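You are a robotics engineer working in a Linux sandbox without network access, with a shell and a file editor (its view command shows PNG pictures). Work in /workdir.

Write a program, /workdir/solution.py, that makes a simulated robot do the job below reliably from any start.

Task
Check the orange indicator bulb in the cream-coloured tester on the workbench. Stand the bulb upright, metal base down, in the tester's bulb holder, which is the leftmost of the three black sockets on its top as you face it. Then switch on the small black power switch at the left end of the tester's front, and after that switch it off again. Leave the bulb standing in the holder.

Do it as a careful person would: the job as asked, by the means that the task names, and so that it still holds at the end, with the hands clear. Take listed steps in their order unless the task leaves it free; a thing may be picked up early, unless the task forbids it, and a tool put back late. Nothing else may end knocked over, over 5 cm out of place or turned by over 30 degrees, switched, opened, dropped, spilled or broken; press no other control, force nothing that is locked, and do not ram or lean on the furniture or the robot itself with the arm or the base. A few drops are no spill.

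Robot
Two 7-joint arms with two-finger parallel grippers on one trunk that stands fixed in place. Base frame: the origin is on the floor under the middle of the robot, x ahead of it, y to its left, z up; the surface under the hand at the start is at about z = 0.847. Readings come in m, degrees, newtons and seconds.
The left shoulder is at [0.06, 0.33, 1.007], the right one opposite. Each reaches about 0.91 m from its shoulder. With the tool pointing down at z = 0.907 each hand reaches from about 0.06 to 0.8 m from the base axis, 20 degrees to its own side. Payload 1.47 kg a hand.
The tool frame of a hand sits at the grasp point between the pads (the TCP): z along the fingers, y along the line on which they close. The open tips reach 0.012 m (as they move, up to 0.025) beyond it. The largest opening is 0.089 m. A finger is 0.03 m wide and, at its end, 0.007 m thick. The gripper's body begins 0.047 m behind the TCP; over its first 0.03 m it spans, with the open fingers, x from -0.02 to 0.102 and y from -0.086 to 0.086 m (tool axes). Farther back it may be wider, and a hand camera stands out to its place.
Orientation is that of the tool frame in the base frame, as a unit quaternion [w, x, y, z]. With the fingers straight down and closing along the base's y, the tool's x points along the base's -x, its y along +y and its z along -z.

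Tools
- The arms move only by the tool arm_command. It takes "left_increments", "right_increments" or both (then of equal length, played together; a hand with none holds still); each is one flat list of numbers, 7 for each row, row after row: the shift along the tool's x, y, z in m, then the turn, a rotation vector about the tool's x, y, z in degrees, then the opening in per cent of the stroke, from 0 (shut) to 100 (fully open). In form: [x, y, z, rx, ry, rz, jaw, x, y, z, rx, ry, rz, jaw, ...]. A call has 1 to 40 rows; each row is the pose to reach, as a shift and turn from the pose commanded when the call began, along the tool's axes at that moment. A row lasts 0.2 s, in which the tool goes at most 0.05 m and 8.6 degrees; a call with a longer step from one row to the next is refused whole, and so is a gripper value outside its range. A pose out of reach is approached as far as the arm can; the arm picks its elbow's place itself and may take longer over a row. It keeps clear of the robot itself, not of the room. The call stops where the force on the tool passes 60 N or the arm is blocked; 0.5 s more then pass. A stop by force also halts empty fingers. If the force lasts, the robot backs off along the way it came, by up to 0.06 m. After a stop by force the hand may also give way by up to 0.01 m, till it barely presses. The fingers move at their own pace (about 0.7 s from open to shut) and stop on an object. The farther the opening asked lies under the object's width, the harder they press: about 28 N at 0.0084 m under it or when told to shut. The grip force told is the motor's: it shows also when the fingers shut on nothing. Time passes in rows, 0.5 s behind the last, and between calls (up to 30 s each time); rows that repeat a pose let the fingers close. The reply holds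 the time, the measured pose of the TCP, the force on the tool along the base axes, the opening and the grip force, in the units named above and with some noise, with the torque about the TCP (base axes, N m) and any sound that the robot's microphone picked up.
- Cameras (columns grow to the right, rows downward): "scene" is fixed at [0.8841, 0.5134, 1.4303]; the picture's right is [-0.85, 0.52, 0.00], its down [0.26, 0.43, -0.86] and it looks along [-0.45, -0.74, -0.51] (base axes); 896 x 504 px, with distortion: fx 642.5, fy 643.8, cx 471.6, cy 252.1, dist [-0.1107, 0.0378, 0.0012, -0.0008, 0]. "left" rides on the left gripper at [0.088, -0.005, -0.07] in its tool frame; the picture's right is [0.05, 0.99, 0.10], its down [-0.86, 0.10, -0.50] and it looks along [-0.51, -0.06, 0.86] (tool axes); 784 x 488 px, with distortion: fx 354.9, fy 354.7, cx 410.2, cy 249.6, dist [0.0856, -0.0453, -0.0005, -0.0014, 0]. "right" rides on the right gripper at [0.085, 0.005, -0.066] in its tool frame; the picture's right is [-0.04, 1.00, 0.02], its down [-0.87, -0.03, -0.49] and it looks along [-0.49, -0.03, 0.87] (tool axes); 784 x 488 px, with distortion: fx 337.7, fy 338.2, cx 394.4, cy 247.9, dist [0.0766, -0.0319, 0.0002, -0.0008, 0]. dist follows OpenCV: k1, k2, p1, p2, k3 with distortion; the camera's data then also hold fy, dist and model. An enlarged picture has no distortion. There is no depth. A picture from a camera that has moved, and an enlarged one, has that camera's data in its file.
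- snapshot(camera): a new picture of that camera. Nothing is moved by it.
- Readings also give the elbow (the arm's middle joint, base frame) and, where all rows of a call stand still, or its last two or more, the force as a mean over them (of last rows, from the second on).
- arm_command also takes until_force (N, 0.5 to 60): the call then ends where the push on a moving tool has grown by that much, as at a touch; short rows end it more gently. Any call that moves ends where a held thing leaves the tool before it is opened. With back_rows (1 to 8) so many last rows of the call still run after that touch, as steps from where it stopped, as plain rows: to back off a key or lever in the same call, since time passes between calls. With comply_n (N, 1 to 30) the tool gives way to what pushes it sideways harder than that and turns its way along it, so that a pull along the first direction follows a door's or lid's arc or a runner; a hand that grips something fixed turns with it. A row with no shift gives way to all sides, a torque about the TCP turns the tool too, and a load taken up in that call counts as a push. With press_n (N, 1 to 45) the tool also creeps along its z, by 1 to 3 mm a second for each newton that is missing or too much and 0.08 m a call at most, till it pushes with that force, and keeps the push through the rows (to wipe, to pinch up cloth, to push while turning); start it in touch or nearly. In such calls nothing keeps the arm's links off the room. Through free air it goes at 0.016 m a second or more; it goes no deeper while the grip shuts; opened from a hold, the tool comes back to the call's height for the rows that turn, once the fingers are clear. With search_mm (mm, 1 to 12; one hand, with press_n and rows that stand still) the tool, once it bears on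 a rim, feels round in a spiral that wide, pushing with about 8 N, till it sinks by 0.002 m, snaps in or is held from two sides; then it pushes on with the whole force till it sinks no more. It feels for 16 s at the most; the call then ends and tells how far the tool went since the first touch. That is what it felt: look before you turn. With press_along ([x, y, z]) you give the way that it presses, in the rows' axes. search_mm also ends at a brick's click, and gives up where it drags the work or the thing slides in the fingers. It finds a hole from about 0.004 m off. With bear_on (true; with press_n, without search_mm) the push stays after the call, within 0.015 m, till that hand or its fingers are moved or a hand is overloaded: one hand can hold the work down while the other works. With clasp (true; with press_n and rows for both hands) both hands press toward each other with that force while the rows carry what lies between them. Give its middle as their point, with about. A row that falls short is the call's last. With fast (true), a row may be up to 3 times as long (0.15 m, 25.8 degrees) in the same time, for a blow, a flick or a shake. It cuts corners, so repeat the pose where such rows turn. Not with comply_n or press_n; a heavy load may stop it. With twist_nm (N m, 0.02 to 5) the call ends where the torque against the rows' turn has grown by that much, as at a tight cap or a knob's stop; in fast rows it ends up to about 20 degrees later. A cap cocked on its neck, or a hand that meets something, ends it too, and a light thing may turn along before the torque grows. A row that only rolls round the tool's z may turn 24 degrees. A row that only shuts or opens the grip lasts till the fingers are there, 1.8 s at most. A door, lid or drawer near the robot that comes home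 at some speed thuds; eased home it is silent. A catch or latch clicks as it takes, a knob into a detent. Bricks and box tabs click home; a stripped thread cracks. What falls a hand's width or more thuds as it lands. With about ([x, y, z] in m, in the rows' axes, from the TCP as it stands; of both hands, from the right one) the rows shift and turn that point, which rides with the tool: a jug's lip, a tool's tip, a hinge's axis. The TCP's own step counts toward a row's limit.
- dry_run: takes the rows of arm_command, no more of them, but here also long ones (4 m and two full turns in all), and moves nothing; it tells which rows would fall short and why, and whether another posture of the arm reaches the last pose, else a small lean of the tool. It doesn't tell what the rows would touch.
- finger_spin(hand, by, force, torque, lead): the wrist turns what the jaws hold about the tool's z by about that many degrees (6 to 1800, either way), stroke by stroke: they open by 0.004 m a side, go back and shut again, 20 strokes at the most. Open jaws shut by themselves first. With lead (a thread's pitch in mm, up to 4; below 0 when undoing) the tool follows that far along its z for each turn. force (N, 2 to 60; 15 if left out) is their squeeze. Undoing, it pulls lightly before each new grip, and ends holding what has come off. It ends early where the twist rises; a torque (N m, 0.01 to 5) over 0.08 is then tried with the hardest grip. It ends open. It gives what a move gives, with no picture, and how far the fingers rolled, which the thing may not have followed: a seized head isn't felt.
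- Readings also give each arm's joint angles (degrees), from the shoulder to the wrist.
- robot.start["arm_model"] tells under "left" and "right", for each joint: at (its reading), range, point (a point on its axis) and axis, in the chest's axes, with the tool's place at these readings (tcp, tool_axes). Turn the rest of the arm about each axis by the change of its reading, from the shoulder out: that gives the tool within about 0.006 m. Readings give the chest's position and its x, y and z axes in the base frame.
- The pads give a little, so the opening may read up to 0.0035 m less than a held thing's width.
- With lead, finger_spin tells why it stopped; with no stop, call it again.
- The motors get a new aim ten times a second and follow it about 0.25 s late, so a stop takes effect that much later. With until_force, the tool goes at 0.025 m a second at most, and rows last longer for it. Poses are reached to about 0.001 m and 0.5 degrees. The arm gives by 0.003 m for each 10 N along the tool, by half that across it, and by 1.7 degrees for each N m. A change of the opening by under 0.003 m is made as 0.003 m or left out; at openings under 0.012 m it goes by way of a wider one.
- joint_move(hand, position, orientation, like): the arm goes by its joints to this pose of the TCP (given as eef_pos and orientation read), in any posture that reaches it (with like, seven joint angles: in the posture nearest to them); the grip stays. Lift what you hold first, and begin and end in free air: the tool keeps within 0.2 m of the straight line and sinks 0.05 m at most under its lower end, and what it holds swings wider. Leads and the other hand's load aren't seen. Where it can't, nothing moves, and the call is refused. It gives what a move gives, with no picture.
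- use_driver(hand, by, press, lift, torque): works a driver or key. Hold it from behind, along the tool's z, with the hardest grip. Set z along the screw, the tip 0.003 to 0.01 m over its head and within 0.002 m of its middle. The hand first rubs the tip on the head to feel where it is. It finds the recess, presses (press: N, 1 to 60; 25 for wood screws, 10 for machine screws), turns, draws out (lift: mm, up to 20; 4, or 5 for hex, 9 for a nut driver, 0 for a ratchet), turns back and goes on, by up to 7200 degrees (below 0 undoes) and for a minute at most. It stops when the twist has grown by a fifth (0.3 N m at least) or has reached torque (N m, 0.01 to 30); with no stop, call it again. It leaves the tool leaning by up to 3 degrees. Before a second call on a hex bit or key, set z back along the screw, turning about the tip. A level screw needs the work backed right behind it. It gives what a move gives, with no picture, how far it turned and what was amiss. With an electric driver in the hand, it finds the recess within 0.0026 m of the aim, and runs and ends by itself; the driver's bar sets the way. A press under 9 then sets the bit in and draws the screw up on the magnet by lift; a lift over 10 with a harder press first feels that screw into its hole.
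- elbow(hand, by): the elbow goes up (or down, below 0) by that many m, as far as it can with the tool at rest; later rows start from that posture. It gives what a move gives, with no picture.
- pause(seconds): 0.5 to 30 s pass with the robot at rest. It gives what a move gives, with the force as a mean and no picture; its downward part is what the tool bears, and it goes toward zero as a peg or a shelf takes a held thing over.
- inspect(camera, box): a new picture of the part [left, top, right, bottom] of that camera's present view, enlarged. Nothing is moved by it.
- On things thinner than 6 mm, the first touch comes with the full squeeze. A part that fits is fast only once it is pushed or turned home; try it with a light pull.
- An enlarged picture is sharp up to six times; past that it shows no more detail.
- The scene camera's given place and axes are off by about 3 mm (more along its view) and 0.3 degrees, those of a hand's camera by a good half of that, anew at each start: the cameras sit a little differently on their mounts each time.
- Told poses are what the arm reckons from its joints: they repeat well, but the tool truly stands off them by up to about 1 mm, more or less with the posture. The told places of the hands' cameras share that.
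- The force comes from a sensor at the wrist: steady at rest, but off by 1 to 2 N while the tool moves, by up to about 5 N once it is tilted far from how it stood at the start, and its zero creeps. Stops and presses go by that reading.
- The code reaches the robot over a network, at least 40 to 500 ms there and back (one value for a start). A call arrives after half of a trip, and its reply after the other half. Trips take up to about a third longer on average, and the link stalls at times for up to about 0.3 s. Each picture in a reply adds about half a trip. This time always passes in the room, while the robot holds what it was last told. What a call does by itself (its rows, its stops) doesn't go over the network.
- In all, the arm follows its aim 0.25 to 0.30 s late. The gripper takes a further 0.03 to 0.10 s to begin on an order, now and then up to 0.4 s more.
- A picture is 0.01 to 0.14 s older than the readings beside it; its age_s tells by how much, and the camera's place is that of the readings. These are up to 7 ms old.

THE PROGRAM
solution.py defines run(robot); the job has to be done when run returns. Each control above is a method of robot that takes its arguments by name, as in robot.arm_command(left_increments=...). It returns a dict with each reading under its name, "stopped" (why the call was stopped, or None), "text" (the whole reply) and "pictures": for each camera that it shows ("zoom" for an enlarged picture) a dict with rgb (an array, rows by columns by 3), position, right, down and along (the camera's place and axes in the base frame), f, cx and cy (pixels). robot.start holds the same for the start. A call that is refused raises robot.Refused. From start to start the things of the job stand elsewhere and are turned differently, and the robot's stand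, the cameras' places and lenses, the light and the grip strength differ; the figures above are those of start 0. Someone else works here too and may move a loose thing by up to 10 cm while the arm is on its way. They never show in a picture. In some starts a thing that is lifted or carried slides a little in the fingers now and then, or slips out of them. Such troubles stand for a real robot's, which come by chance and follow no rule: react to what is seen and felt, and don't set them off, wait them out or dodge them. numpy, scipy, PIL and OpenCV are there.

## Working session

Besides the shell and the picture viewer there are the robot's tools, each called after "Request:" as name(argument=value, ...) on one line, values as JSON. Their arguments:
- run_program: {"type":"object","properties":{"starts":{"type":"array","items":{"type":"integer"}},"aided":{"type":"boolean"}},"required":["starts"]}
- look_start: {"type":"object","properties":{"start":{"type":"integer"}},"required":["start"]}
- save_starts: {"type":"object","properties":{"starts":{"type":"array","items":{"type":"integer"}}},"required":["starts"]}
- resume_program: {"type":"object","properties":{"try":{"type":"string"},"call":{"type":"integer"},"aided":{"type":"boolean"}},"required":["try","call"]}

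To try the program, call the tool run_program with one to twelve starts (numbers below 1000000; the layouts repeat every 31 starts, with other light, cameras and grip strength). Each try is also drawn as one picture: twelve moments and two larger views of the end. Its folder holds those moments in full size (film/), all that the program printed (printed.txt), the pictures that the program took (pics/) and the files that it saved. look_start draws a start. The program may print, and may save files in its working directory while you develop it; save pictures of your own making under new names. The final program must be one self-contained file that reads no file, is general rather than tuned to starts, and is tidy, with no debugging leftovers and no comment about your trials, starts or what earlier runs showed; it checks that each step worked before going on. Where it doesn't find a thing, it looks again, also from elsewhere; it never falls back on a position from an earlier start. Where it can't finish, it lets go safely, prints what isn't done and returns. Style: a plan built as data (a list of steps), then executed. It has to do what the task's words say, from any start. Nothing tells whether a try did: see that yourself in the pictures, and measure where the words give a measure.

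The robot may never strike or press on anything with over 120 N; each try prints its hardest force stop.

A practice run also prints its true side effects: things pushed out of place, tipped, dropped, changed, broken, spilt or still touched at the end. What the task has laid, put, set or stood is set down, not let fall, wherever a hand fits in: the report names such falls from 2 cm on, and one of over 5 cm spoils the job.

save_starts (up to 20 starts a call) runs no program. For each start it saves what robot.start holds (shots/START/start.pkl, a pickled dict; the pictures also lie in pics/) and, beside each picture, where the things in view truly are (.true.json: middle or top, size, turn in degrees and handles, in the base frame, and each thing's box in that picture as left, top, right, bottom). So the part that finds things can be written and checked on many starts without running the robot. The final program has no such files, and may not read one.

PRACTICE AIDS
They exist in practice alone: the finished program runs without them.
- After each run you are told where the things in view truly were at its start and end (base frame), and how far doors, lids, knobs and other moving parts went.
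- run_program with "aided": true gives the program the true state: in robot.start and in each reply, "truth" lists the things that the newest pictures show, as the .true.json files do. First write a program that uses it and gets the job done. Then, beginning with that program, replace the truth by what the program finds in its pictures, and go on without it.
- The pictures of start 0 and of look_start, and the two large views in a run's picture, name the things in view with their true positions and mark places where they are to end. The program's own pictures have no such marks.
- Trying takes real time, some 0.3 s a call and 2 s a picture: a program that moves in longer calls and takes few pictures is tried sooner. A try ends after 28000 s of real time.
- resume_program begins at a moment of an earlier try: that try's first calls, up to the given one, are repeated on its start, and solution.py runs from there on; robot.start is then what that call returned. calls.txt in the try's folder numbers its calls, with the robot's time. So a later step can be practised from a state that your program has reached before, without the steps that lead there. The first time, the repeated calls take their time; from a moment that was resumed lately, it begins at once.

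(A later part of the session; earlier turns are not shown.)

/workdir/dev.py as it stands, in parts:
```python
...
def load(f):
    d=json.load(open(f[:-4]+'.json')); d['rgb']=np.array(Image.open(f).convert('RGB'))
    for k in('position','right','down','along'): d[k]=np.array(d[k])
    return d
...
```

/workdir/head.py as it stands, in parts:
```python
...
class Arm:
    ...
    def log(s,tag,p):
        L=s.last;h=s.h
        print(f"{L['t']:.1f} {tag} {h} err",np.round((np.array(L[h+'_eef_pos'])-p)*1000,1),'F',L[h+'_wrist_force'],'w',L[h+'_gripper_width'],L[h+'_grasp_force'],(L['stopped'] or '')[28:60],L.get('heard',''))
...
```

View /workdir/pics/a.png

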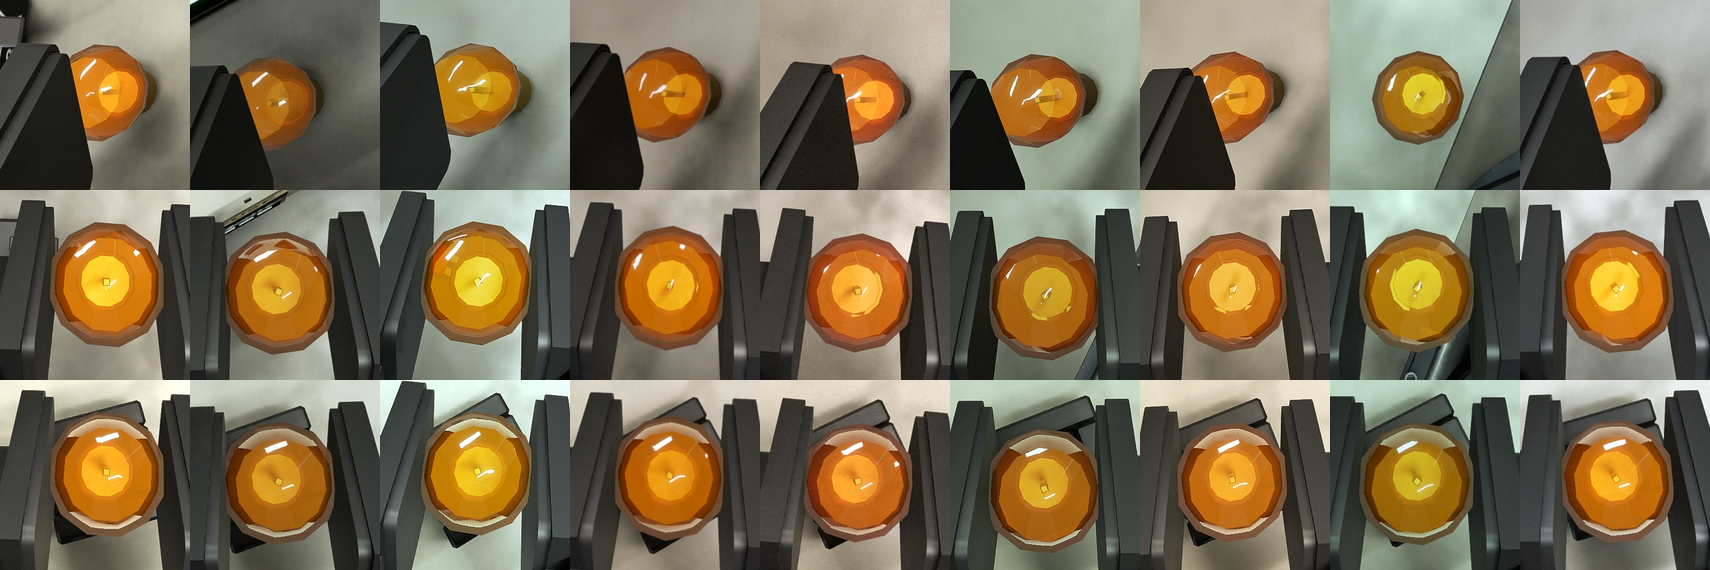

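```bash
mkdir -p /workdir/src && cd /workdir && cat > src/a_geom.py <<'E'
"""Check the orange indicator bulb in the cream-coloured tester.

One arm does the job while the other is parked.  Its camera measures the
tester, the switch and the bulb by fitting their outlines.  The job itself is
the list PLAN at the end of this file.  Lengths are in m, angles in degrees.
"""
import itertools
from collections import namedtuple
from functools import cached_property, partial

import cv2
import numpy as np
from scipy.ndimage import map_coordinates, uniform_filter1d
from scipy.optimize import least_squares
from scipy.spatial.transform import Rotation

MM = 0.001
UP = np.array([0.0, 0.0, 1.0])


class Failed(Exception):
    """A step did not work."""


# ---------------------------------------------------------------- geometry

def unit(v):
    return v / np.linalg.norm(v, axis=-1, keepdims=True)


def turn(vector):
    """Rotation matrix of a rotation vector."""
    return Rotation.from_rotvec(vector, degrees=True).as_matrix()


def turn_between(a, b):
    """The shortest rotation that takes direction a to direction b."""
    return Rotation.align_vectors(b, a)[0].as_matrix()


def angle_between(a, b):
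    return np.degrees(np.arccos(np.clip(unit(a) @ unit(b), -1, 1)))


def heading_of(v):
    return np.degrees(np.arctan2(v[1], v[0]))


def leaning(heading, lean):
    """Tool axes with the fingers swung from straight down toward a heading, camera on top."""
    return turn(heading * UP) @ turn([0, -lean, 0]) @ np.diag([1.0, -1.0, -1.0])


def block(low, high, bevel=0.0):
    """Corners of a box with bevelled edges, given in mm."""
    low, high = np.array(low, float), np.array(high, float)
    signs = np.array(list(itertools.product((-1, 1), repeat=3)))
    insets = bevel * (1 - np.eye(3))
    return MM * np.vstack([(low + high) / 2 + signs * ((high - low) / 2 - i) for i in insets])


def lathe(profile):
    """Points on a round body about z, given as (radius, height) pairs in mm."""
    a = np.linspace(0, 2 * np.pi, 32, endpoint=False)
    return MM * np.vstack([np.c_[r * np.cos(a), r * np.sin(a), np.full(32, z)] for r, z in profile])


E
cat > src/c_view.py <<'E'
# ---------------------------------------------------------------- pictures

class View:
    """A picture together with its camera."""

    def __init__(self, picture, shift=0.0):
        self.rgb = picture["rgb"]
        self.position = np.array(picture["position"]) + shift
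        self.axes = np.array([picture["right"], picture["down"], picture["along"]])
        self.focal = np.array([picture["f"], picture.get("fy", picture["f"])])
        self.centre = np.array([picture["cx"], picture["cy"]])
        self.dist = np.array(picture.get("dist", np.zeros(5)), float)
        self.clear = np.ones(self.rgb.shape[:2], np.uint8)

    def project(self, points):
        """Pixels of points; those well outside the field of view land far off the picture."""
        c = (np.asarray(points) - self.position) @ self.axes.T
        depth = np.maximum(c[..., 2], 1e-3)
        x, y = c[..., 0] / depth, c[..., 1] / depth
        k1, k2, p1, p2, k3 = self.dist
        r2 = np.minimum(x * x + y * y, 2.0)
        gain = 1 + r2 * (k1 + r2 * (k2 + r2 * k3)) + np.clip(2 * (p1 * y + p2 * x), -0.1, 0.1)
        return np.stack([x * gain + p2 * r2, y * gain + p1 * r2], -1) * self.focal + self.centre

    def ray(self, pixel):
        flat = ((np.array(pixel, float) - self.centre) / self.focal).reshape(1, 1, 2)
        x, y = cv2.undistortPoints(flat, np.eye(3), self.dist).ravel()
        return unit(np.array([x, y, 1.0]) @ self.axes)

    def scale(self, point):
        """Pixels to the metre at a point."""
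        return self.focal[0] / max((point - self.position) @ self.axes[2], 1e-3)

    def silhouette(self, bodies):
        """Mask of the pixels that convex bodies take up."""
        mask = np.zeros_like(self.clear)
        for corners in bodies:
            pixels = np.clip(self.project(corners), -5000, 5000).round().astype(np.int32)
            cv2.fillConvexPoly(mask, cv2.convexHull(pixels), 1)
        return mask

    def hide(self, bodies):
        """Leave out of all measurements what these bodies cover."""
        self.clear[self.silhouette(bodies) > 0] = 0

    def shows(self, pixels):
        return sample(self.clear, pixels, order=0) > 0

    @cached_property
    def smooth(self):
        return cv2.GaussianBlur(self.rgb.astype(np.float32), (0, 0), 0.8)

    @cached_property
    def dark(self):
        return -np.log(self.smooth.mean(2) + 40)

    @cached_property
    def bright(self):
        return np.log(self.smooth[..., 1] + 40)

    @cached_property
    def balanced(self):
        """Red, green and blue with the colour cast taken out."""
        pixels = self.smooth[::4, ::4].reshape(-1, 3) + 1
        cast = np.median(pixels / pixels.mean(1, keepdims=True), 0)
        return np.moveaxis(self.smooth / cast, 2, 0)

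    @cached_property
    def warmth(self):
        red, _, blue = self.balanced
        return (red - blue) / (red + blue + 30)

    @cached_property
    def amber(self):
        return 2 * np.clip(self.warmth, 0, 0.25)


def sample(image, pixels, order=1):
    return map_coordinates(image, [pixels[..., 1], pixels[..., 0]], order=order)


Edges = namedtuple("Edges", "view part mix pixels normals scale tried")
Fit = namedtuple("Fit", "values support")


def trace_edges(view, parts, index, reach):
    """Find, across the expected outline of one part, where its look ends in the picture."""
    corners, look = parts[index]
    pixels = view.project(corners)
    scale = view.scale(corners.mean(0))
    hull = cv2.convexHull(pixels.astype(np.float32), returnPoints=False).ravel()
    loop = np.r_[hull, hull[0]]
    sides = np.diff(pixels[loop], axis=0)
    way = np.r_[0, np.cumsum(np.linalg.norm(sides, axis=1))]
    spots = np.interp((np.arange(72) + 0.5) / 72 * way[-1], way, np.arange(len(loop)))
    side, share = spots.astype(int), (spots % 1)[:, None]
    pick = np.eye(len(corners))
    mix = pick[loop[side]] * (1 - share) + pick[loop[side + 1]] * share
    points = view.project(mix @ corners)
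    normals = unit(sides[side][:, ::-1] * [1, -1])
    normals *= np.sign(np.sum(normals * (points - pixels.mean(0)), 1))[:, None]

    span = min(reach * scale, 80) + 2
    steps = np.arange(-span, span, 0.25)
    lines = points[:, None] + steps[:, None] * normals[:, None]
    alike = view.silhouette(c for i, (c, k) in enumerate(parts) if k == look and i != index)
    usable = view.shows(lines).all(1) & (sample(alike, points, order=0) == 0)
    profile = sample(getattr(view, look), lines)
    drop = uniform_filter1d(-np.gradient(profile, 0.25, axis=1), 5, axis=1)
    best = (drop * (1 - 0.5 * (steps / span) ** 2)).argmax(1)
    rows = np.arange(len(points))
    found = usable & (drop[rows, best] > 0.012)
    return Edges(view, index, mix[found], lines[rows, best][found], normals[found], scale,
                 usable.sum())


def fit_outlines(views, model, guess, spread, reaches):
    """Adjust a model's values till its outlines lie on the edges in the pictures.

    model(values) lists convex parts as (corners, look); look names the picture
    channel that is high inside the part.  spread tells how far the guess may be
    off, reaches how far to search in each round (mm).  The result's support is,
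    for each part, the share of its visible outline that was met.
    """
    def gaps(edges, parts):
        offsets = edges.view.project(edges.mix @ parts[edges.part][0]) - edges.pixels
        return np.sum(offsets * edges.normals, 1) / max(0.3 * MM * edges.scale, 0.5)

    def residuals(x):
        parts = model(guess + x * spread)
        return np.concatenate([x] + [gaps(e, parts) for e in traced])

    guess, spread = np.array(guess, float), np.array(spread, float)
    x = np.zeros(len(guess))
    parts = model(guess)
    for reach in reaches:
        traced = [trace_edges(v, parts, i, reach * MM) for v in views for i in range(len(parts))]
        x = least_squares(residuals, x, loss="cauchy", f_scale=max(1.0, reach / 2)).x
        parts = model(guess + x * spread)
    met, tried = np.zeros(len(parts)), np.zeros(len(parts))
    for edges in traced:
        met[edges.part] += np.sum(np.abs(gaps(edges, parts)) < 2.5)
        tried[edges.part] += edges.tried
    return Fit(guess + x * spread, met / np.maximum(tried, 30))


E
cat > cal1.py <<'E'
exec(open('src/a_geom.py').read()+open('src/c_view.py').read())
import pickle
from PIL import Image
np.set_printoptions(precision=2,suppress=True,linewidth=200)
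def draw(v,parts):
    im=v.rgb.copy()
    for V,k in parts: cv2.polylines(im,[np.int32(cv2.convexHull(v.project(V).astype(np.float32))*16)],True,(0,255,0),1,cv2.LINE_AA,4)
    return im
def pad(side,inner,thick,half,tip,r):
    a=np.radians([0,30,60,90])
    xz=[(s*(half-r+r*np.cos(t)),z0+sz*r*np.sin(t)) for s in(-1,1) for z0,sz in((tip-r,1),(tip-40+r,-1)) for t in a]
    return MM*np.array([(x,side*y,z) for x,z in xz for y in(inner,inner+thick)])
if __name__=='__main__':
  A=[];Bs=[];ims=[]
  for s in range(1,13):
    T,rec=pickle.load(open(f'runs/007_start{s}/rec.pkl','rb'))
    H=np.array(T['bulb holder']['top']);yaw=T['bulb holder']['yaw']+90
    V=lambda r:View(list(r[4]['pictures'].values())[0])
    vs=[V(r) for r in rec if r[0] in('over','holder')]
    p,R=rec[1][2]
    def m(x):
        t=x[5]
        B=[block([-x[4],-x[4],t-1],[x[4],x[4],14],1),block([-x[7],x[6]-x[8],t-1],[x[7],x[6]+x[8],x[9]],1),block([-x[11],x[10]-x[11],t-1],[x[11],x[10]+x[11],x[12]],1)]
        return [(H+x[:3]*MM+b@turn(x[3]*UP).T,'dark') for b in B]
    f=fit_outlines(vs,m,[0,0,0,yaw,17.5,-8,-90,13,20,8,-180,25.3,7],[3,3,3,2]+[3]*9,(6,4,2,1.5))
    def fm(x): return [(p+(pad(sd,44.35,6.3,16,12,4)-x[:3]*MM)@R.T,'dark') for sd in(-1,1)]
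    g=fit_outlines([V(rec[1])],fm,[0,0,0],[3,3,3],(6,4,2,1))
    d=-R.T@f.values[:3]
    print(s,rec[0][1],d,g.values,d-g.values[:3],f.support,g.support)
    A.append(f.values[4:]);Bs.append(d-g.values[:3]);ims.append(draw(V(rec[1]),fm(g.values)))
  print(np.median(A,0),np.std(A,0));print(np.mean(Bs,0),np.std(Bs,0))
  Image.fromarray(np.hstack(ims[:2])).save('pics/a.png')
E
time python3 cal1.py
```

```text
1 left [-3.05 -1.74  0.34] [-3.54 -2.03  1.6 ] [ 0.49  0.29 -1.25] [1.   0.93 0.94] [0.82 0.97]
2 left [-1.19  1.54  3.58] [-3.61  1.14  5.83] [ 2.43  0.4  -2.26] [0.98 0.99 0.94] [0.81 0.86]
3 right [ 1.65  1.99 -4.69] [ 0.54  1.36 -2.29] [ 1.11  0.63 -2.39] [0.99 0.98 0.96] [0.92 0.83]
4 right [1.19 3.36 3.57] [-0.71  2.01  5.  ] [ 1.9   1.35 -1.43] [0.98 0.97 0.71] [1.   0.76]
5 right [ 1.87  1.54 -1.95] [-0.52  1.57 -0.04] [ 2.38 -0.03 -1.91] [0.98 0.99 0.71] [0.76 1.  ]
6 left [-0.7  -0.46  2.21] [ 1.25 -2.37 -0.14] [-1.95  1.91  2.34] [1.   0.98 0.94] [0.48 0.73]
7 left [ 2.48  1.96 -1.74] [1.84 0.66 0.27] [ 0.64  1.3  -2.01] [0.99 0.99 0.94] [0.79 0.65]
8 left [-1.89 -1.58  5.62] [-4.44 -0.96  7.13] [ 2.55 -0.62 -1.51] [0.99 0.95 0.96] [0.84 0.95]
9 left [-0.12  0.51  1.28] [-2.    1.06  2.21] [ 1.88 -0.54 -0.93] [0.97 0.88 0.94] [0.98 0.68]
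10 left [ 0.07  1.48 -1.47] [-2.06  0.66  0.07] [ 2.13  0.82 -1.54] [1.   0.98 0.94] [0.69 1.  ]
11 left [ 0.21 -0.97  1.42] [-1.79 -0.86  4.16] [ 2.   -0.11 -2.74] [1.   0.96 0.93] [0.93 0.83]
12 left [-1.89  1.04  0.88] [-4.39 -0.08  3.09] [ 2.49  1.12 -2.21] [0.99 0.87 0.96] [0.85 0.91]
[  17.39   -6.59  -89.72   12.83   19.83    8.58 -181.95   27.07   -4.01] [0.04 0.54 0.25 0.1  0.41 5.62 0.34 0.31 3.74]
[ 1.5   0.54 -1.49] [1.24 0.76 1.26]
real	0m4.820s
user	0m4.804s
sys	0m0.133s
```

View /workdir/pics/a.png

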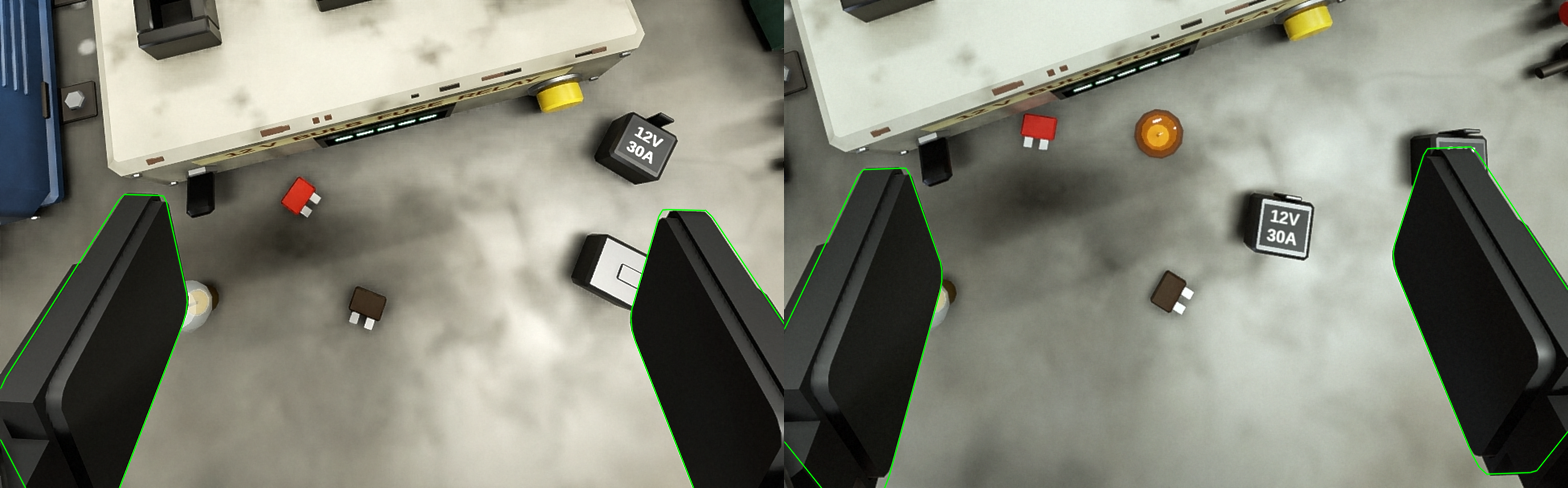

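```bash
cd /workdir && ls && cat src/a_geom.py && cat src/c_view.py
```

```text
body.py
cal1.py
dev.py
extra.py
head.py
m1.py
m2.py
mont.py
o.txt
pics
runs
shots
solution.py
src
start0
tab.py
tab2.py
"""Check the orange indicator bulb in the cream-coloured tester.

One arm does the job while the other is parked.  Its camera measures the
tester, the switch and the bulb by fitting their outlines.  The job itself is
the list PLAN at the end of this file.  Lengths are in m, angles in degrees.
"""
import itertools
from collections import namedtuple
from functools import cached_property, partial

import cv2
import numpy as np
from scipy.ndimage import map_coordinates, uniform_filter1d
from scipy.optimize import least_squares
from scipy.spatial.transform import Rotation

MM = 0.001
UP = np.array([0.0, 0.0, 1.0])


class Failed(Exception):
    """A step did not work."""


# ---------------------------------------------------------------- geometry

def unit(v):
    return v / np.linalg.norm(v, axis=-1, keepdims=True)


def turn(vector):
    """Rotation matrix of a rotation vector."""
    return Rotation.from_rotvec(vector, degrees=True).as_matrix()


def turn_between(a, b):
    """The shortest rotation that takes direction a to direction b."""
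    return Rotation.align_vectors(b, a)[0].as_matrix()


def angle_between(a, b):
    return np.degrees(np.arccos(np.clip(unit(a) @ unit(b), -1, 1)))


def heading_of(v):
    return np.degrees(np.arctan2(v[1], v[0]))


def leaning(heading, lean):
    """Tool axes with the fingers swung from straight down toward a heading, camera on top."""
    return turn(heading * UP) @ turn([0, -lean, 0]) @ np.diag([1.0, -1.0, -1.0])


def block(low, high, bevel=0.0):
    """Corners of a box with bevelled edges, given in mm."""
    low, high = np.array(low, float), np.array(high, float)
    signs = np.array(list(itertools.product((-1, 1), repeat=3)))
    insets = bevel * (1 - np.eye(3))
    return MM * np.vstack([(low + high) / 2 + signs * ((high - low) / 2 - i) for i in insets])


def lathe(profile):
    """Points on a round body about z, given as (radius, height) pairs in mm."""
    a = np.linspace(0, 2 * np.pi, 32, endpoint=False)
    return MM * np.vstack([np.c_[r * np.cos(a), r * np.sin(a), np.full(32, z)] for r, z in profile])


# ---------------------------------------------------------------- pictures

class View:
    """A picture together with its camera."""

    def __init__(self, picture, shift=0.0):
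        self.rgb = picture["rgb"]
        self.position = np.array(picture["position"]) + shift
        self.axes = np.array([picture["right"], picture["down"], picture["along"]])
        self.focal = np.array([picture["f"], picture.get("fy", picture["f"])])
        self.centre = np.array([picture["cx"], picture["cy"]])
        self.dist = np.array(picture.get("dist", np.zeros(5)), float)
        self.clear = np.ones(self.rgb.shape[:2], np.uint8)

    def project(self, points):
        """Pixels of points; those well outside the field of view land far off the picture."""
        c = (np.asarray(points) - self.position) @ self.axes.T
        depth = np.maximum(c[..., 2], 1e-3)
        x, y = c[..., 0] / depth, c[..., 1] / depth
        k1, k2, p1, p2, k3 = self.dist
        r2 = np.minimum(x * x + y * y, 2.0)
        gain = 1 + r2 * (k1 + r2 * (k2 + r2 * k3)) + np.clip(2 * (p1 * y + p2 * x), -0.1, 0.1)
        return np.stack([x * gain + p2 * r2, y * gain + p1 * r2], -1) * self.focal + self.centre

    def ray(self, pixel):
        flat = ((np.array(pixel, float) - self.centre) / self.focal).reshape(1, 1, 2)
        x, y = cv2.undistortPoints(flat, np.eye(3), self.dist).ravel()
        return unit(np.array([x, y, 1.0]) @ self.axes)

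    def scale(self, point):
        """Pixels to the metre at a point."""
        return self.focal[0] / max((point - self.position) @ self.axes[2], 1e-3)

    def silhouette(self, bodies):
        """Mask of the pixels that convex bodies take up."""
        mask = np.zeros_like(self.clear)
        for corners in bodies:
            pixels = np.clip(self.project(corners), -5000, 5000).round().astype(np.int32)
            cv2.fillConvexPoly(mask, cv2.convexHull(pixels), 1)
        return mask

    def hide(self, bodies):
        """Leave out of all measurements what these bodies cover."""
        self.clear[self.silhouette(bodies) > 0] = 0

    def shows(self, pixels):
        return sample(self.clear, pixels, order=0) > 0

    @cached_property
    def smooth(self):
        return cv2.GaussianBlur(self.rgb.astype(np.float32), (0, 0), 0.8)

    @cached_property
    def dark(self):
        return -np.log(self.smooth.mean(2) + 40)

    @cached_property
    def bright(self):
        return np.log(self.smooth[..., 1] + 40)

    @cached_property
    def balanced(self):
        """Red, green and blue with the colour cast taken out."""
        pixels = self.smooth[::4, ::4].reshape(-1, 3) + 1
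        cast = np.median(pixels / pixels.mean(1, keepdims=True), 0)
        return np.moveaxis(self.smooth / cast, 2, 0)

    @cached_property
    def warmth(self):
        red, _, blue = self.balanced
        return (red - blue) / (red + blue + 30)

    @cached_property
    def amber(self):
        return 2 * np.clip(self.warmth, 0, 0.25)


def sample(image, pixels, order=1):
    return map_coordinates(image, [pixels[..., 1], pixels[..., 0]], order=order)


Edges = namedtuple("Edges", "view part mix pixels normals scale tried")
Fit = namedtuple("Fit", "values support")


def trace_edges(view, parts, index, reach):
    """Find, across the expected outline of one part, where its look ends in the picture."""
    corners, look = parts[index]
    pixels = view.project(corners)
    scale = view.scale(corners.mean(0))
    hull = cv2.convexHull(pixels.astype(np.float32), returnPoints=False).ravel()
    loop = np.r_[hull, hull[0]]
    sides = np.diff(pixels[loop], axis=0)
    way = np.r_[0, np.cumsum(np.linalg.norm(sides, axis=1))]
    spots = np.interp((np.arange(72) + 0.5) / 72 * way[-1], way, np.arange(len(loop)))
    side, share = spots.astype(int), (spots % 1)[:, None]
    pick = np.eye(len(corners))
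    mix = pick[loop[side]] * (1 - share) + pick[loop[side + 1]] * share
    points = view.project(mix @ corners)
    normals = unit(sides[side][:, ::-1] * [1, -1])
    normals *= np.sign(np.sum(normals * (points - pixels.mean(0)), 1))[:, None]

    span = min(reach * scale, 80) + 2
    steps = np.arange(-span, span, 0.25)
    lines = points[:, None] + steps[:, None] * normals[:, None]
    alike = view.silhouette(c for i, (c, k) in enumerate(parts) if k == look and i != index)
    usable = view.shows(lines).all(1) & (sample(alike, points, order=0) == 0)
    profile = sample(getattr(view, look), lines)
    drop = uniform_filter1d(-np.gradient(profile, 0.25, axis=1), 5, axis=1)
    best = (drop * (1 - 0.5 * (steps / span) ** 2)).argmax(1)
    rows = np.arange(len(points))
    found = usable & (drop[rows, best] > 0.012)
    return Edges(view, index, mix[found], lines[rows, best][found], normals[found], scale,
                 usable.sum())


def fit_outlines(views, model, guess, spread, reaches):
    """Adjust a model's values till its outlines lie on the edges in the pictures.

    model(values) lists convex parts as (corners, look); look names the picture
    channel that is high inside the part.  spread tells how far the guess may be
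    off, reaches how far to search in each round (mm).  The result's support is,
    for each part, the share of its visible outline that was met.
    """
    def gaps(edges, parts):
        offsets = edges.view.project(edges.mix @ parts[edges.part][0]) - edges.pixels
        return np.sum(offsets * edges.normals, 1) / max(0.3 * MM * edges.scale, 0.5)

    def residuals(x):
        parts = model(guess + x * spread)
        return np.concatenate([x] + [gaps(e, parts) for e in traced])

    guess, spread = np.array(guess, float), np.array(spread, float)
    x = np.zeros(len(guess))
    parts = model(guess)
    for reach in reaches:
        traced = [trace_edges(v, parts, i, reach * MM) for v in views for i in range(len(parts))]
        x = least_squares(residuals, x, loss="cauchy", f_scale=max(1.0, reach / 2)).x
        parts = model(guess + x * spread)
    met, tried = np.zeros(len(parts)), np.zeros(len(parts))
    for edges in traced:
        met[edges.part] += np.sum(np.abs(gaps(edges, parts)) < 2.5)
        tried[edges.part] += edges.tried
    return Fit(guess + x * spread, met / np.maximum(tried, 30))
```

```bash
cd /workdir && cat head.py && cat body.py && cat cal1.py && cat dev.py && cat tab.py && cat mont.py; ls runs shots shots/0 shots/0/pics; nproc
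```

```text
import numpy as np, cv2, pickle
from scipy.optimize import least_squares
from scipy.spatial.transform import Rotation as Rot
np.set_printoptions(precision=4,suppress=True,linewidth=200)
UP=np.array([0,0,1.])
def quat2R(q): return Rot.from_quat(q,scalar_first=True).as_matrix()
def lean(az,tilt):
    a,t=np.radians([az,tilt])
    z=np.array([np.sin(t)*np.cos(a),np.sin(t)*np.sin(a),-np.cos(t)])
    x=np.array([np.cos(t)*np.cos(a),np.cos(t)*np.sin(a),np.sin(t)])
    return np.column_stack([x,np.cross(z,x),z])
def proj(p,P):
    R=np.array([p['right'],p['down'],p['along']]); c=R@(np.array(P)-p['position'])
    K=np.array([[p['f'],0,p['cx']],[0,p.get('fy',p['f']),p['cy']],[0,0,1]])
    return cv2.projectPoints(c[None],np.zeros(3),np.zeros(3),K,np.array(p.get('dist',[0]*5),float))[0].ravel()
class Arm:
    def __init__(s,robot,h):
        s.r=robot;s.h=h;s.last=robot.start;s.jaw=100;s.m=robot.start['arm_model'][h]
        s.chest=np.array(robot.start['chest position']);s.sh=s.chest+s.m['point'][0]
        p,R=s.pose();c=robot.start['pictures'].get(h) or robot.snapshot(camera=h)['pictures'][h];s.lens={k:c[k] for k in('f','fy','cx','cy','dist')}
        s.cp=R.T@(c['position']-p);s.cR=np.array([c['right'],c['down'],c['along']])@R
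    def pose(s): return np.array(s.last[s.h+'_eef_pos']),quat2R(s.last[s.h+'_orientation'])
    def az(s,P): return np.degrees(np.arctan2(P[1]-s.sh[1],P[0]-s.sh[0]))
    def fk(s,q):
        m=s.m;p=np.array(m['tcp']);R=np.array(m['tool_axes']).T
        for i in range(6,-1,-1):
            T=Rot.from_rotvec(np.array(m['axis'][i])*(q[i]-m['at'][i]),degrees=True).as_matrix()
            p=m['point'][i]+T@(p-m['point'][i]);R=T@R
        return p+s.chest,R
    def ik(s,p,R):
        q0=np.array([s.az(p)*s.m['axis'][0][2],10,0,110,0,30,0.])
        lo,hi=np.array(s.m['range']).T
        def f(q):
            a,A=s.fk(q)
            return np.r_[(a-p)*1000,Rot.from_matrix(A.T@R).as_rotvec(degrees=True)*3,(q-q0)*[.01,.002,.01,.002,.006,.002,.004]]
        r=least_squares(f,q0,bounds=(lo+8,hi-8));return r.x,np.linalg.norm(r.fun[:6])
    def log(s,tag,p):
        L=s.last;h=s.h
        print(f"{L['t']:.1f} {tag} {h} err",np.round((np.array(L[h+'_eef_pos'])-p)*1000,1),'F',L[h+'_wrist_force'],'w',L[h+'_gripper_width'],L[h+'_grasp_force'],(L['stopped'] or '')[28:60],L.get('heard',''))
    def travel(s,p,R):
        q,e=s.ik(np.array(p),R)
        s.last=s.r.joint_move(hand=s.h,position=list(map(float,p)),orientation=Rot.from_matrix(R).as_quat(scalar_first=True).tolist(),like=q.tolist())
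        s.log(f'travel {np.round(q).astype(int)} {e:.1f}',p)
    def path(s,ps,R=None,jaw=None,step=0.03,hold=0,**k):
        if jaw is not None:s.jaw=jaw
        p0,R0=s.pose();R=R0 if R is None else R
        w=Rot.from_matrix(R0.T@R).as_rotvec(degrees=True);rows=[];a=np.zeros(6)
        for p in ps:
            b=np.r_[R0.T@(np.array(p)-p0),w]
            n=int(max(1,np.ceil(np.linalg.norm((b-a)[:3])/step),np.ceil(np.linalg.norm((b-a)[3:])/7)))
            rows+=[[*(a+(b-a)*i/n),s.jaw] for i in range(1,n+1)];a=b
        rows+=[rows[-1]]*hold
        s.last=s.r.arm_command(**{s.h+'_increments':np.ravel(rows).tolist()},**k);s.log('move',ps[-1])
    def move(s,p,R=None,**k): s.path([p],R,**k)
    def grip(s,w):
        s.jaw=min(100,w/0.0887*100)
        s.last=s.r.arm_command(**{s.h+'_increments':[0,0,0,0,0,0,s.jaw]*2});s.log('grip',s.pose()[0])
    def zoom(s,P,size):
        p,R=s.pose();A=s.cR@R.T;c=dict(s.lens,position=p+R@s.cp,right=A[0],down=A[1],along=A[2])
        return zoom(s.r,s.h,c,P,size,784,488)
def zoom(robot,name,c,P,size,W,Hh):
    u,v=proj(c,P);hh=min(Hh/2,max(Hh/12,c['f']*size/2/((P-c['position'])@c['along'])));w=hh*W/Hh
    u=np.clip(u,w,W-w);v=np.clip(v,hh,Hh-hh)
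    return robot.inspect(camera=name,box=[int(u-w),int(v-hh),int(u+w),int(v+hh)])
def things(r):
    t=r['truth'];return {x['name']:x for x in (t['things'] if isinstance(t,dict) else t)}
def run(robot):
    Arm.log=lambda s,*a:s.last['stopped'] and print('  stop',s.last['stopped'][:120]) or s.last.get('heard') and print('  heard',s.last['heard'])
    a,w=Arm(robot,'left'),Arm(robot,'right')
    T=things(robot.start);rec=[]
    def keep(tag,arm,r):
        t=things(r);T.update(t);rec.append((tag,arm.h,arm.pose(),arm.last[arm.h+'_gripper_width'],r,a.pose(),a.last[a.h+'_gripper_width']))
        pickle.dump((T,rec),open('rec.pkl','wb'))
    def rel(tag):
        T.update(things(a.last));b=T['indicator bulb'];p,R=a.pose();print(tag,np.round(R.T@(b['centre']-p)*1000),b['tilt'],a.last[a.h+'_gripper_width'],end=' | ')
    H=np.array(T['bulb holder']['top']); yaw=T['bulb holder']['yaw']+90
    Y=Rot.from_euler('z',yaw,degrees=True).as_matrix()
    B=lambda:np.array(T['indicator bulb']['centre'])+UP*0.010
    w.travel([0.35,-0.65,1.15],lean(-40,25)); keep('fingers',w,w.zoom(w.pose()[0],0.09))
    RH=lean(a.az(H),45);RB=lean(a.az(B()),45);B0=B()
    a.travel(B()+UP*0.18,RB); keep('wide',a,robot.snapshot(camera=a.h))
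    keep('fingers',a,a.zoom(a.pose()[0],0.09))
    off=-RB[:,2]*0.014
    a.move(B()+off+UP*0.08+RB[:,1]*0.07,RB); keep('bulb',a,a.zoom(B(),0.09))
    a.move(B()+off+UP*0.06,RB); keep('bulb',a,a.zoom(B(),0.09)); print('moved',B()-B0,end=' ')
    a.move(B()+off+UP*0.05,RB,jaw=55)
    a.move(B()+off,RB,step=0.015); keep('bulb',a,a.zoom(B(),0.07)); print(B()-B0)
    a.grip(0.020); rel('grip')
    a.move(B()+off+UP*0.20,RB); rel('lift')
    G=lambda:a.pose()[0]+a.pose()[1][:,2]*0.014
    keep('held',a,a.zoom(G(),0.07))
    off=-RH[:,2]*0.014
    a.move(H+off+UP*0.12,RH); rel('carry')
    try: w.travel(H+Y@[-0.19,-0.20,0.06],lean(yaw+40,80))
    except robot.Refused as e: print('refused',e)
    a.move(H+off+UP*(0.034+0.014+0.012),RH); rel('hover')
    keep('held',a,a.zoom(G(),0.07)); keep('watch',w,w.zoom(H+UP*0.035,0.10))
    a.move(H+off+UP*(0.034-0.004),RH,step=0.002,until_force=3); rel('down')
    a.grip(0.045)
    a.move(a.pose()[0]+UP*0.06-RH[:,2]*0.02,RH,step=0.015)
    keep('placed',a,a.zoom(H+UP*0.034,0.08));keep('placed',w,w.zoom(H+UP*0.035,0.10))
exec(open('src/a_geom.py').read()+open('src/c_view.py').read())
import pickle
from PIL import Image
np.set_printoptions(precision=2,suppress=True,linewidth=200)
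def draw(v,parts):
    im=v.rgb.copy()
    for V,k in parts: cv2.polylines(im,[np.int32(cv2.convexHull(v.project(V).astype(np.float32))*16)],True,(0,255,0),1,cv2.LINE_AA,4)
    return im
def pad(side,inner,thick,half,tip,r):
    a=np.radians([0,30,60,90])
    xz=[(s*(half-r+r*np.cos(t)),z0+sz*r*np.sin(t)) for s in(-1,1) for z0,sz in((tip-r,1),(tip-40+r,-1)) for t in a]
    return MM*np.array([(x,side*y,z) for x,z in xz for y in(inner,inner+thick)])
if __name__=='__main__':
  A=[];Bs=[];ims=[]
  for s in range(1,13):
    T,rec=pickle.load(open(f'runs/007_start{s}/rec.pkl','rb'))
    H=np.array(T['bulb holder']['top']);yaw=T['bulb holder']['yaw']+90
    V=lambda r:View(list(r[4]['pictures'].values())[0])
    vs=[V(r) for r in rec if r[0] in('over','holder')]
    p,R=rec[1][2]
    def m(x):
        t=x[5]
        B=[block([-x[4],-x[4],t-1],[x[4],x[4],14],1),block([-x[7],x[6]-x[8],t-1],[x[7],x[6]+x[8],x[9]],1),block([-x[11],x[10]-x[11],t-1],[x[11],x[10]+x[11],x[12]],1)]
        return [(H+x[:3]*MM+b@turn(x[3]*UP).T,'dark') for b in B]
    f=fit_outlines(vs,m,[0,0,0,yaw,17.5,-8,-90,13,20,8,-180,25.3,7],[3,3,3,2]+[3]*9,(6,4,2,1.5))
    def fm(x): return [(p+(pad(sd,44.35,6.3,16,12,4)-x[:3]*MM)@R.T,'dark') for sd in(-1,1)]
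    g=fit_outlines([V(rec[1])],fm,[0,0,0],[3,3,3],(6,4,2,1))
    d=-R.T@f.values[:3]
    print(s,rec[0][1],d,g.values,d-g.values[:3],f.support,g.support)
    A.append(f.values[4:]);Bs.append(d-g.values[:3]);ims.append(draw(V(rec[1]),fm(g.values)))
  print(np.median(A,0),np.std(A,0));print(np.mean(Bs,0),np.std(Bs,0))
  Image.fromarray(np.hstack(ims[:2])).save('pics/a.png')
import json,numpy as np,cv2,glob
from PIL import Image
from scipy.optimize import least_squares
from scipy.ndimage import map_coordinates
from scipy.spatial.transform import Rotation as Rot
def load(f):
    d=json.load(open(f[:-4]+'.json')); d['rgb']=np.array(Image.open(f).convert('RGB'))
    for k in('position','right','down','along'): d[k]=np.array(d[k])
    return d
class Cam:
    def __init__(s,p):
        s.rgb=p['rgb'];s.pos=p['position'];s.R=np.array([p['right'],p['down'],p['along']])
        s.K=np.array([[p['f'],0,p['cx']],[0,p.get('fy',p['f']),p['cy']],[0,0,1]]);s.d=np.array(p.get('dist',[0]*5),float)
    def proj(s,P):
        c=(np.atleast_2d(P)-s.pos)@s.R.T
        return cv2.projectPoints(c,np.zeros(3),np.zeros(3),s.K,s.d)[0][:,0]
    def ray(s,uv):
        n=cv2.undistortPoints(np.array(uv,float).reshape(-1,1,2),s.K,s.d)[:,0]
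        r=np.c_[n,np.ones(len(n))]@s.R; return r/np.linalg.norm(r,axis=1)[:,None]
    def onz(s,uv,z):
        r=s.ray(uv);return s.pos+r*((z-s.pos[2])/r[:,2])[:,None]
import json,glob,pickle,sys,os
import numpy as np
def truth(s):
    T={}
    allt=[]
    for c in ['scene','right','left']:
        for t in json.load(open(f'shots/{s}/pics/000_{c}.true.json'))['things']:
            T.setdefault(t['name'],t)
    return T
if __name__=='__main__':
  for s in sorted(int(x) for x in os.listdir('shots')):
    T=truth(s)
    d=pickle.load(open(f'shots/{s}/start.pkl','rb'))
    b=T.get('indicator bulb',{});h=T.get('bulb holder',{});w=T.get('tester power switch',{});c=T.get('continuity test button',{})
    print(s,'B',b.get('centre'),b.get('size'),b.get('tilt'),b.get('foot_top_z'),'H',h.get('top'),h.get('size'),h.get('yaw'),'S',w.get('handles'),w.get('pivot'),w.get('axis'),w.get('now'),w.get('shut_open'),'C',c.get('handles'))
    print('     ',d['left_eef_pos'],d['right_eef_pos'],d['pictures']['scene']['position'],d['pictures']['scene']['along'])
import sys
from PIL import Image
def mont(files,out,cols=2,scale=1.0):
    ims=[Image.open(f).convert('RGB') for f in files]
    ims=[im.resize((int(im.width*scale),int(im.height*scale)),Image.LANCZOS) for im in ims]
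    w=max(i.width for i in ims);h=max(i.height for i in ims)
    M=Image.new('RGB',(w*cols,h*((len(ims)+cols-1)//cols)))
    for i,im in enumerate(ims): M.paste(im,((i%cols)*w,(i//cols)*h))
    M.save(out)
if __name__=='__main__': mont(sys.argv[4:],sys.argv[1],int(sys.argv[2]),float(sys.argv[3]))
runs:
002_start0
003_start0
004_start0
005_start0
006_start0
007_start1
007_start10
007_start11
007_start12
007_start2
007_start3
007_start4
007_start5
007_start6
007_start7
007_start8
007_start9
008_start1
008_start10
008_start11
008_start12
008_start2
008_start3
008_start4
008_start5
008_start6
008_start7
008_start8
008_start9

shots:
0
1
10
11
12
13
14
15
2
3
4
5
6
7
8
9

shots/0:
pics
start.pkl

shots/0/pics:
000_left.json
000_left.png
000_left.true.json
000_right.json
000_right.png
000_right.true.json
000_scene.json
000_scene.png
000_scene.true.json
2
```

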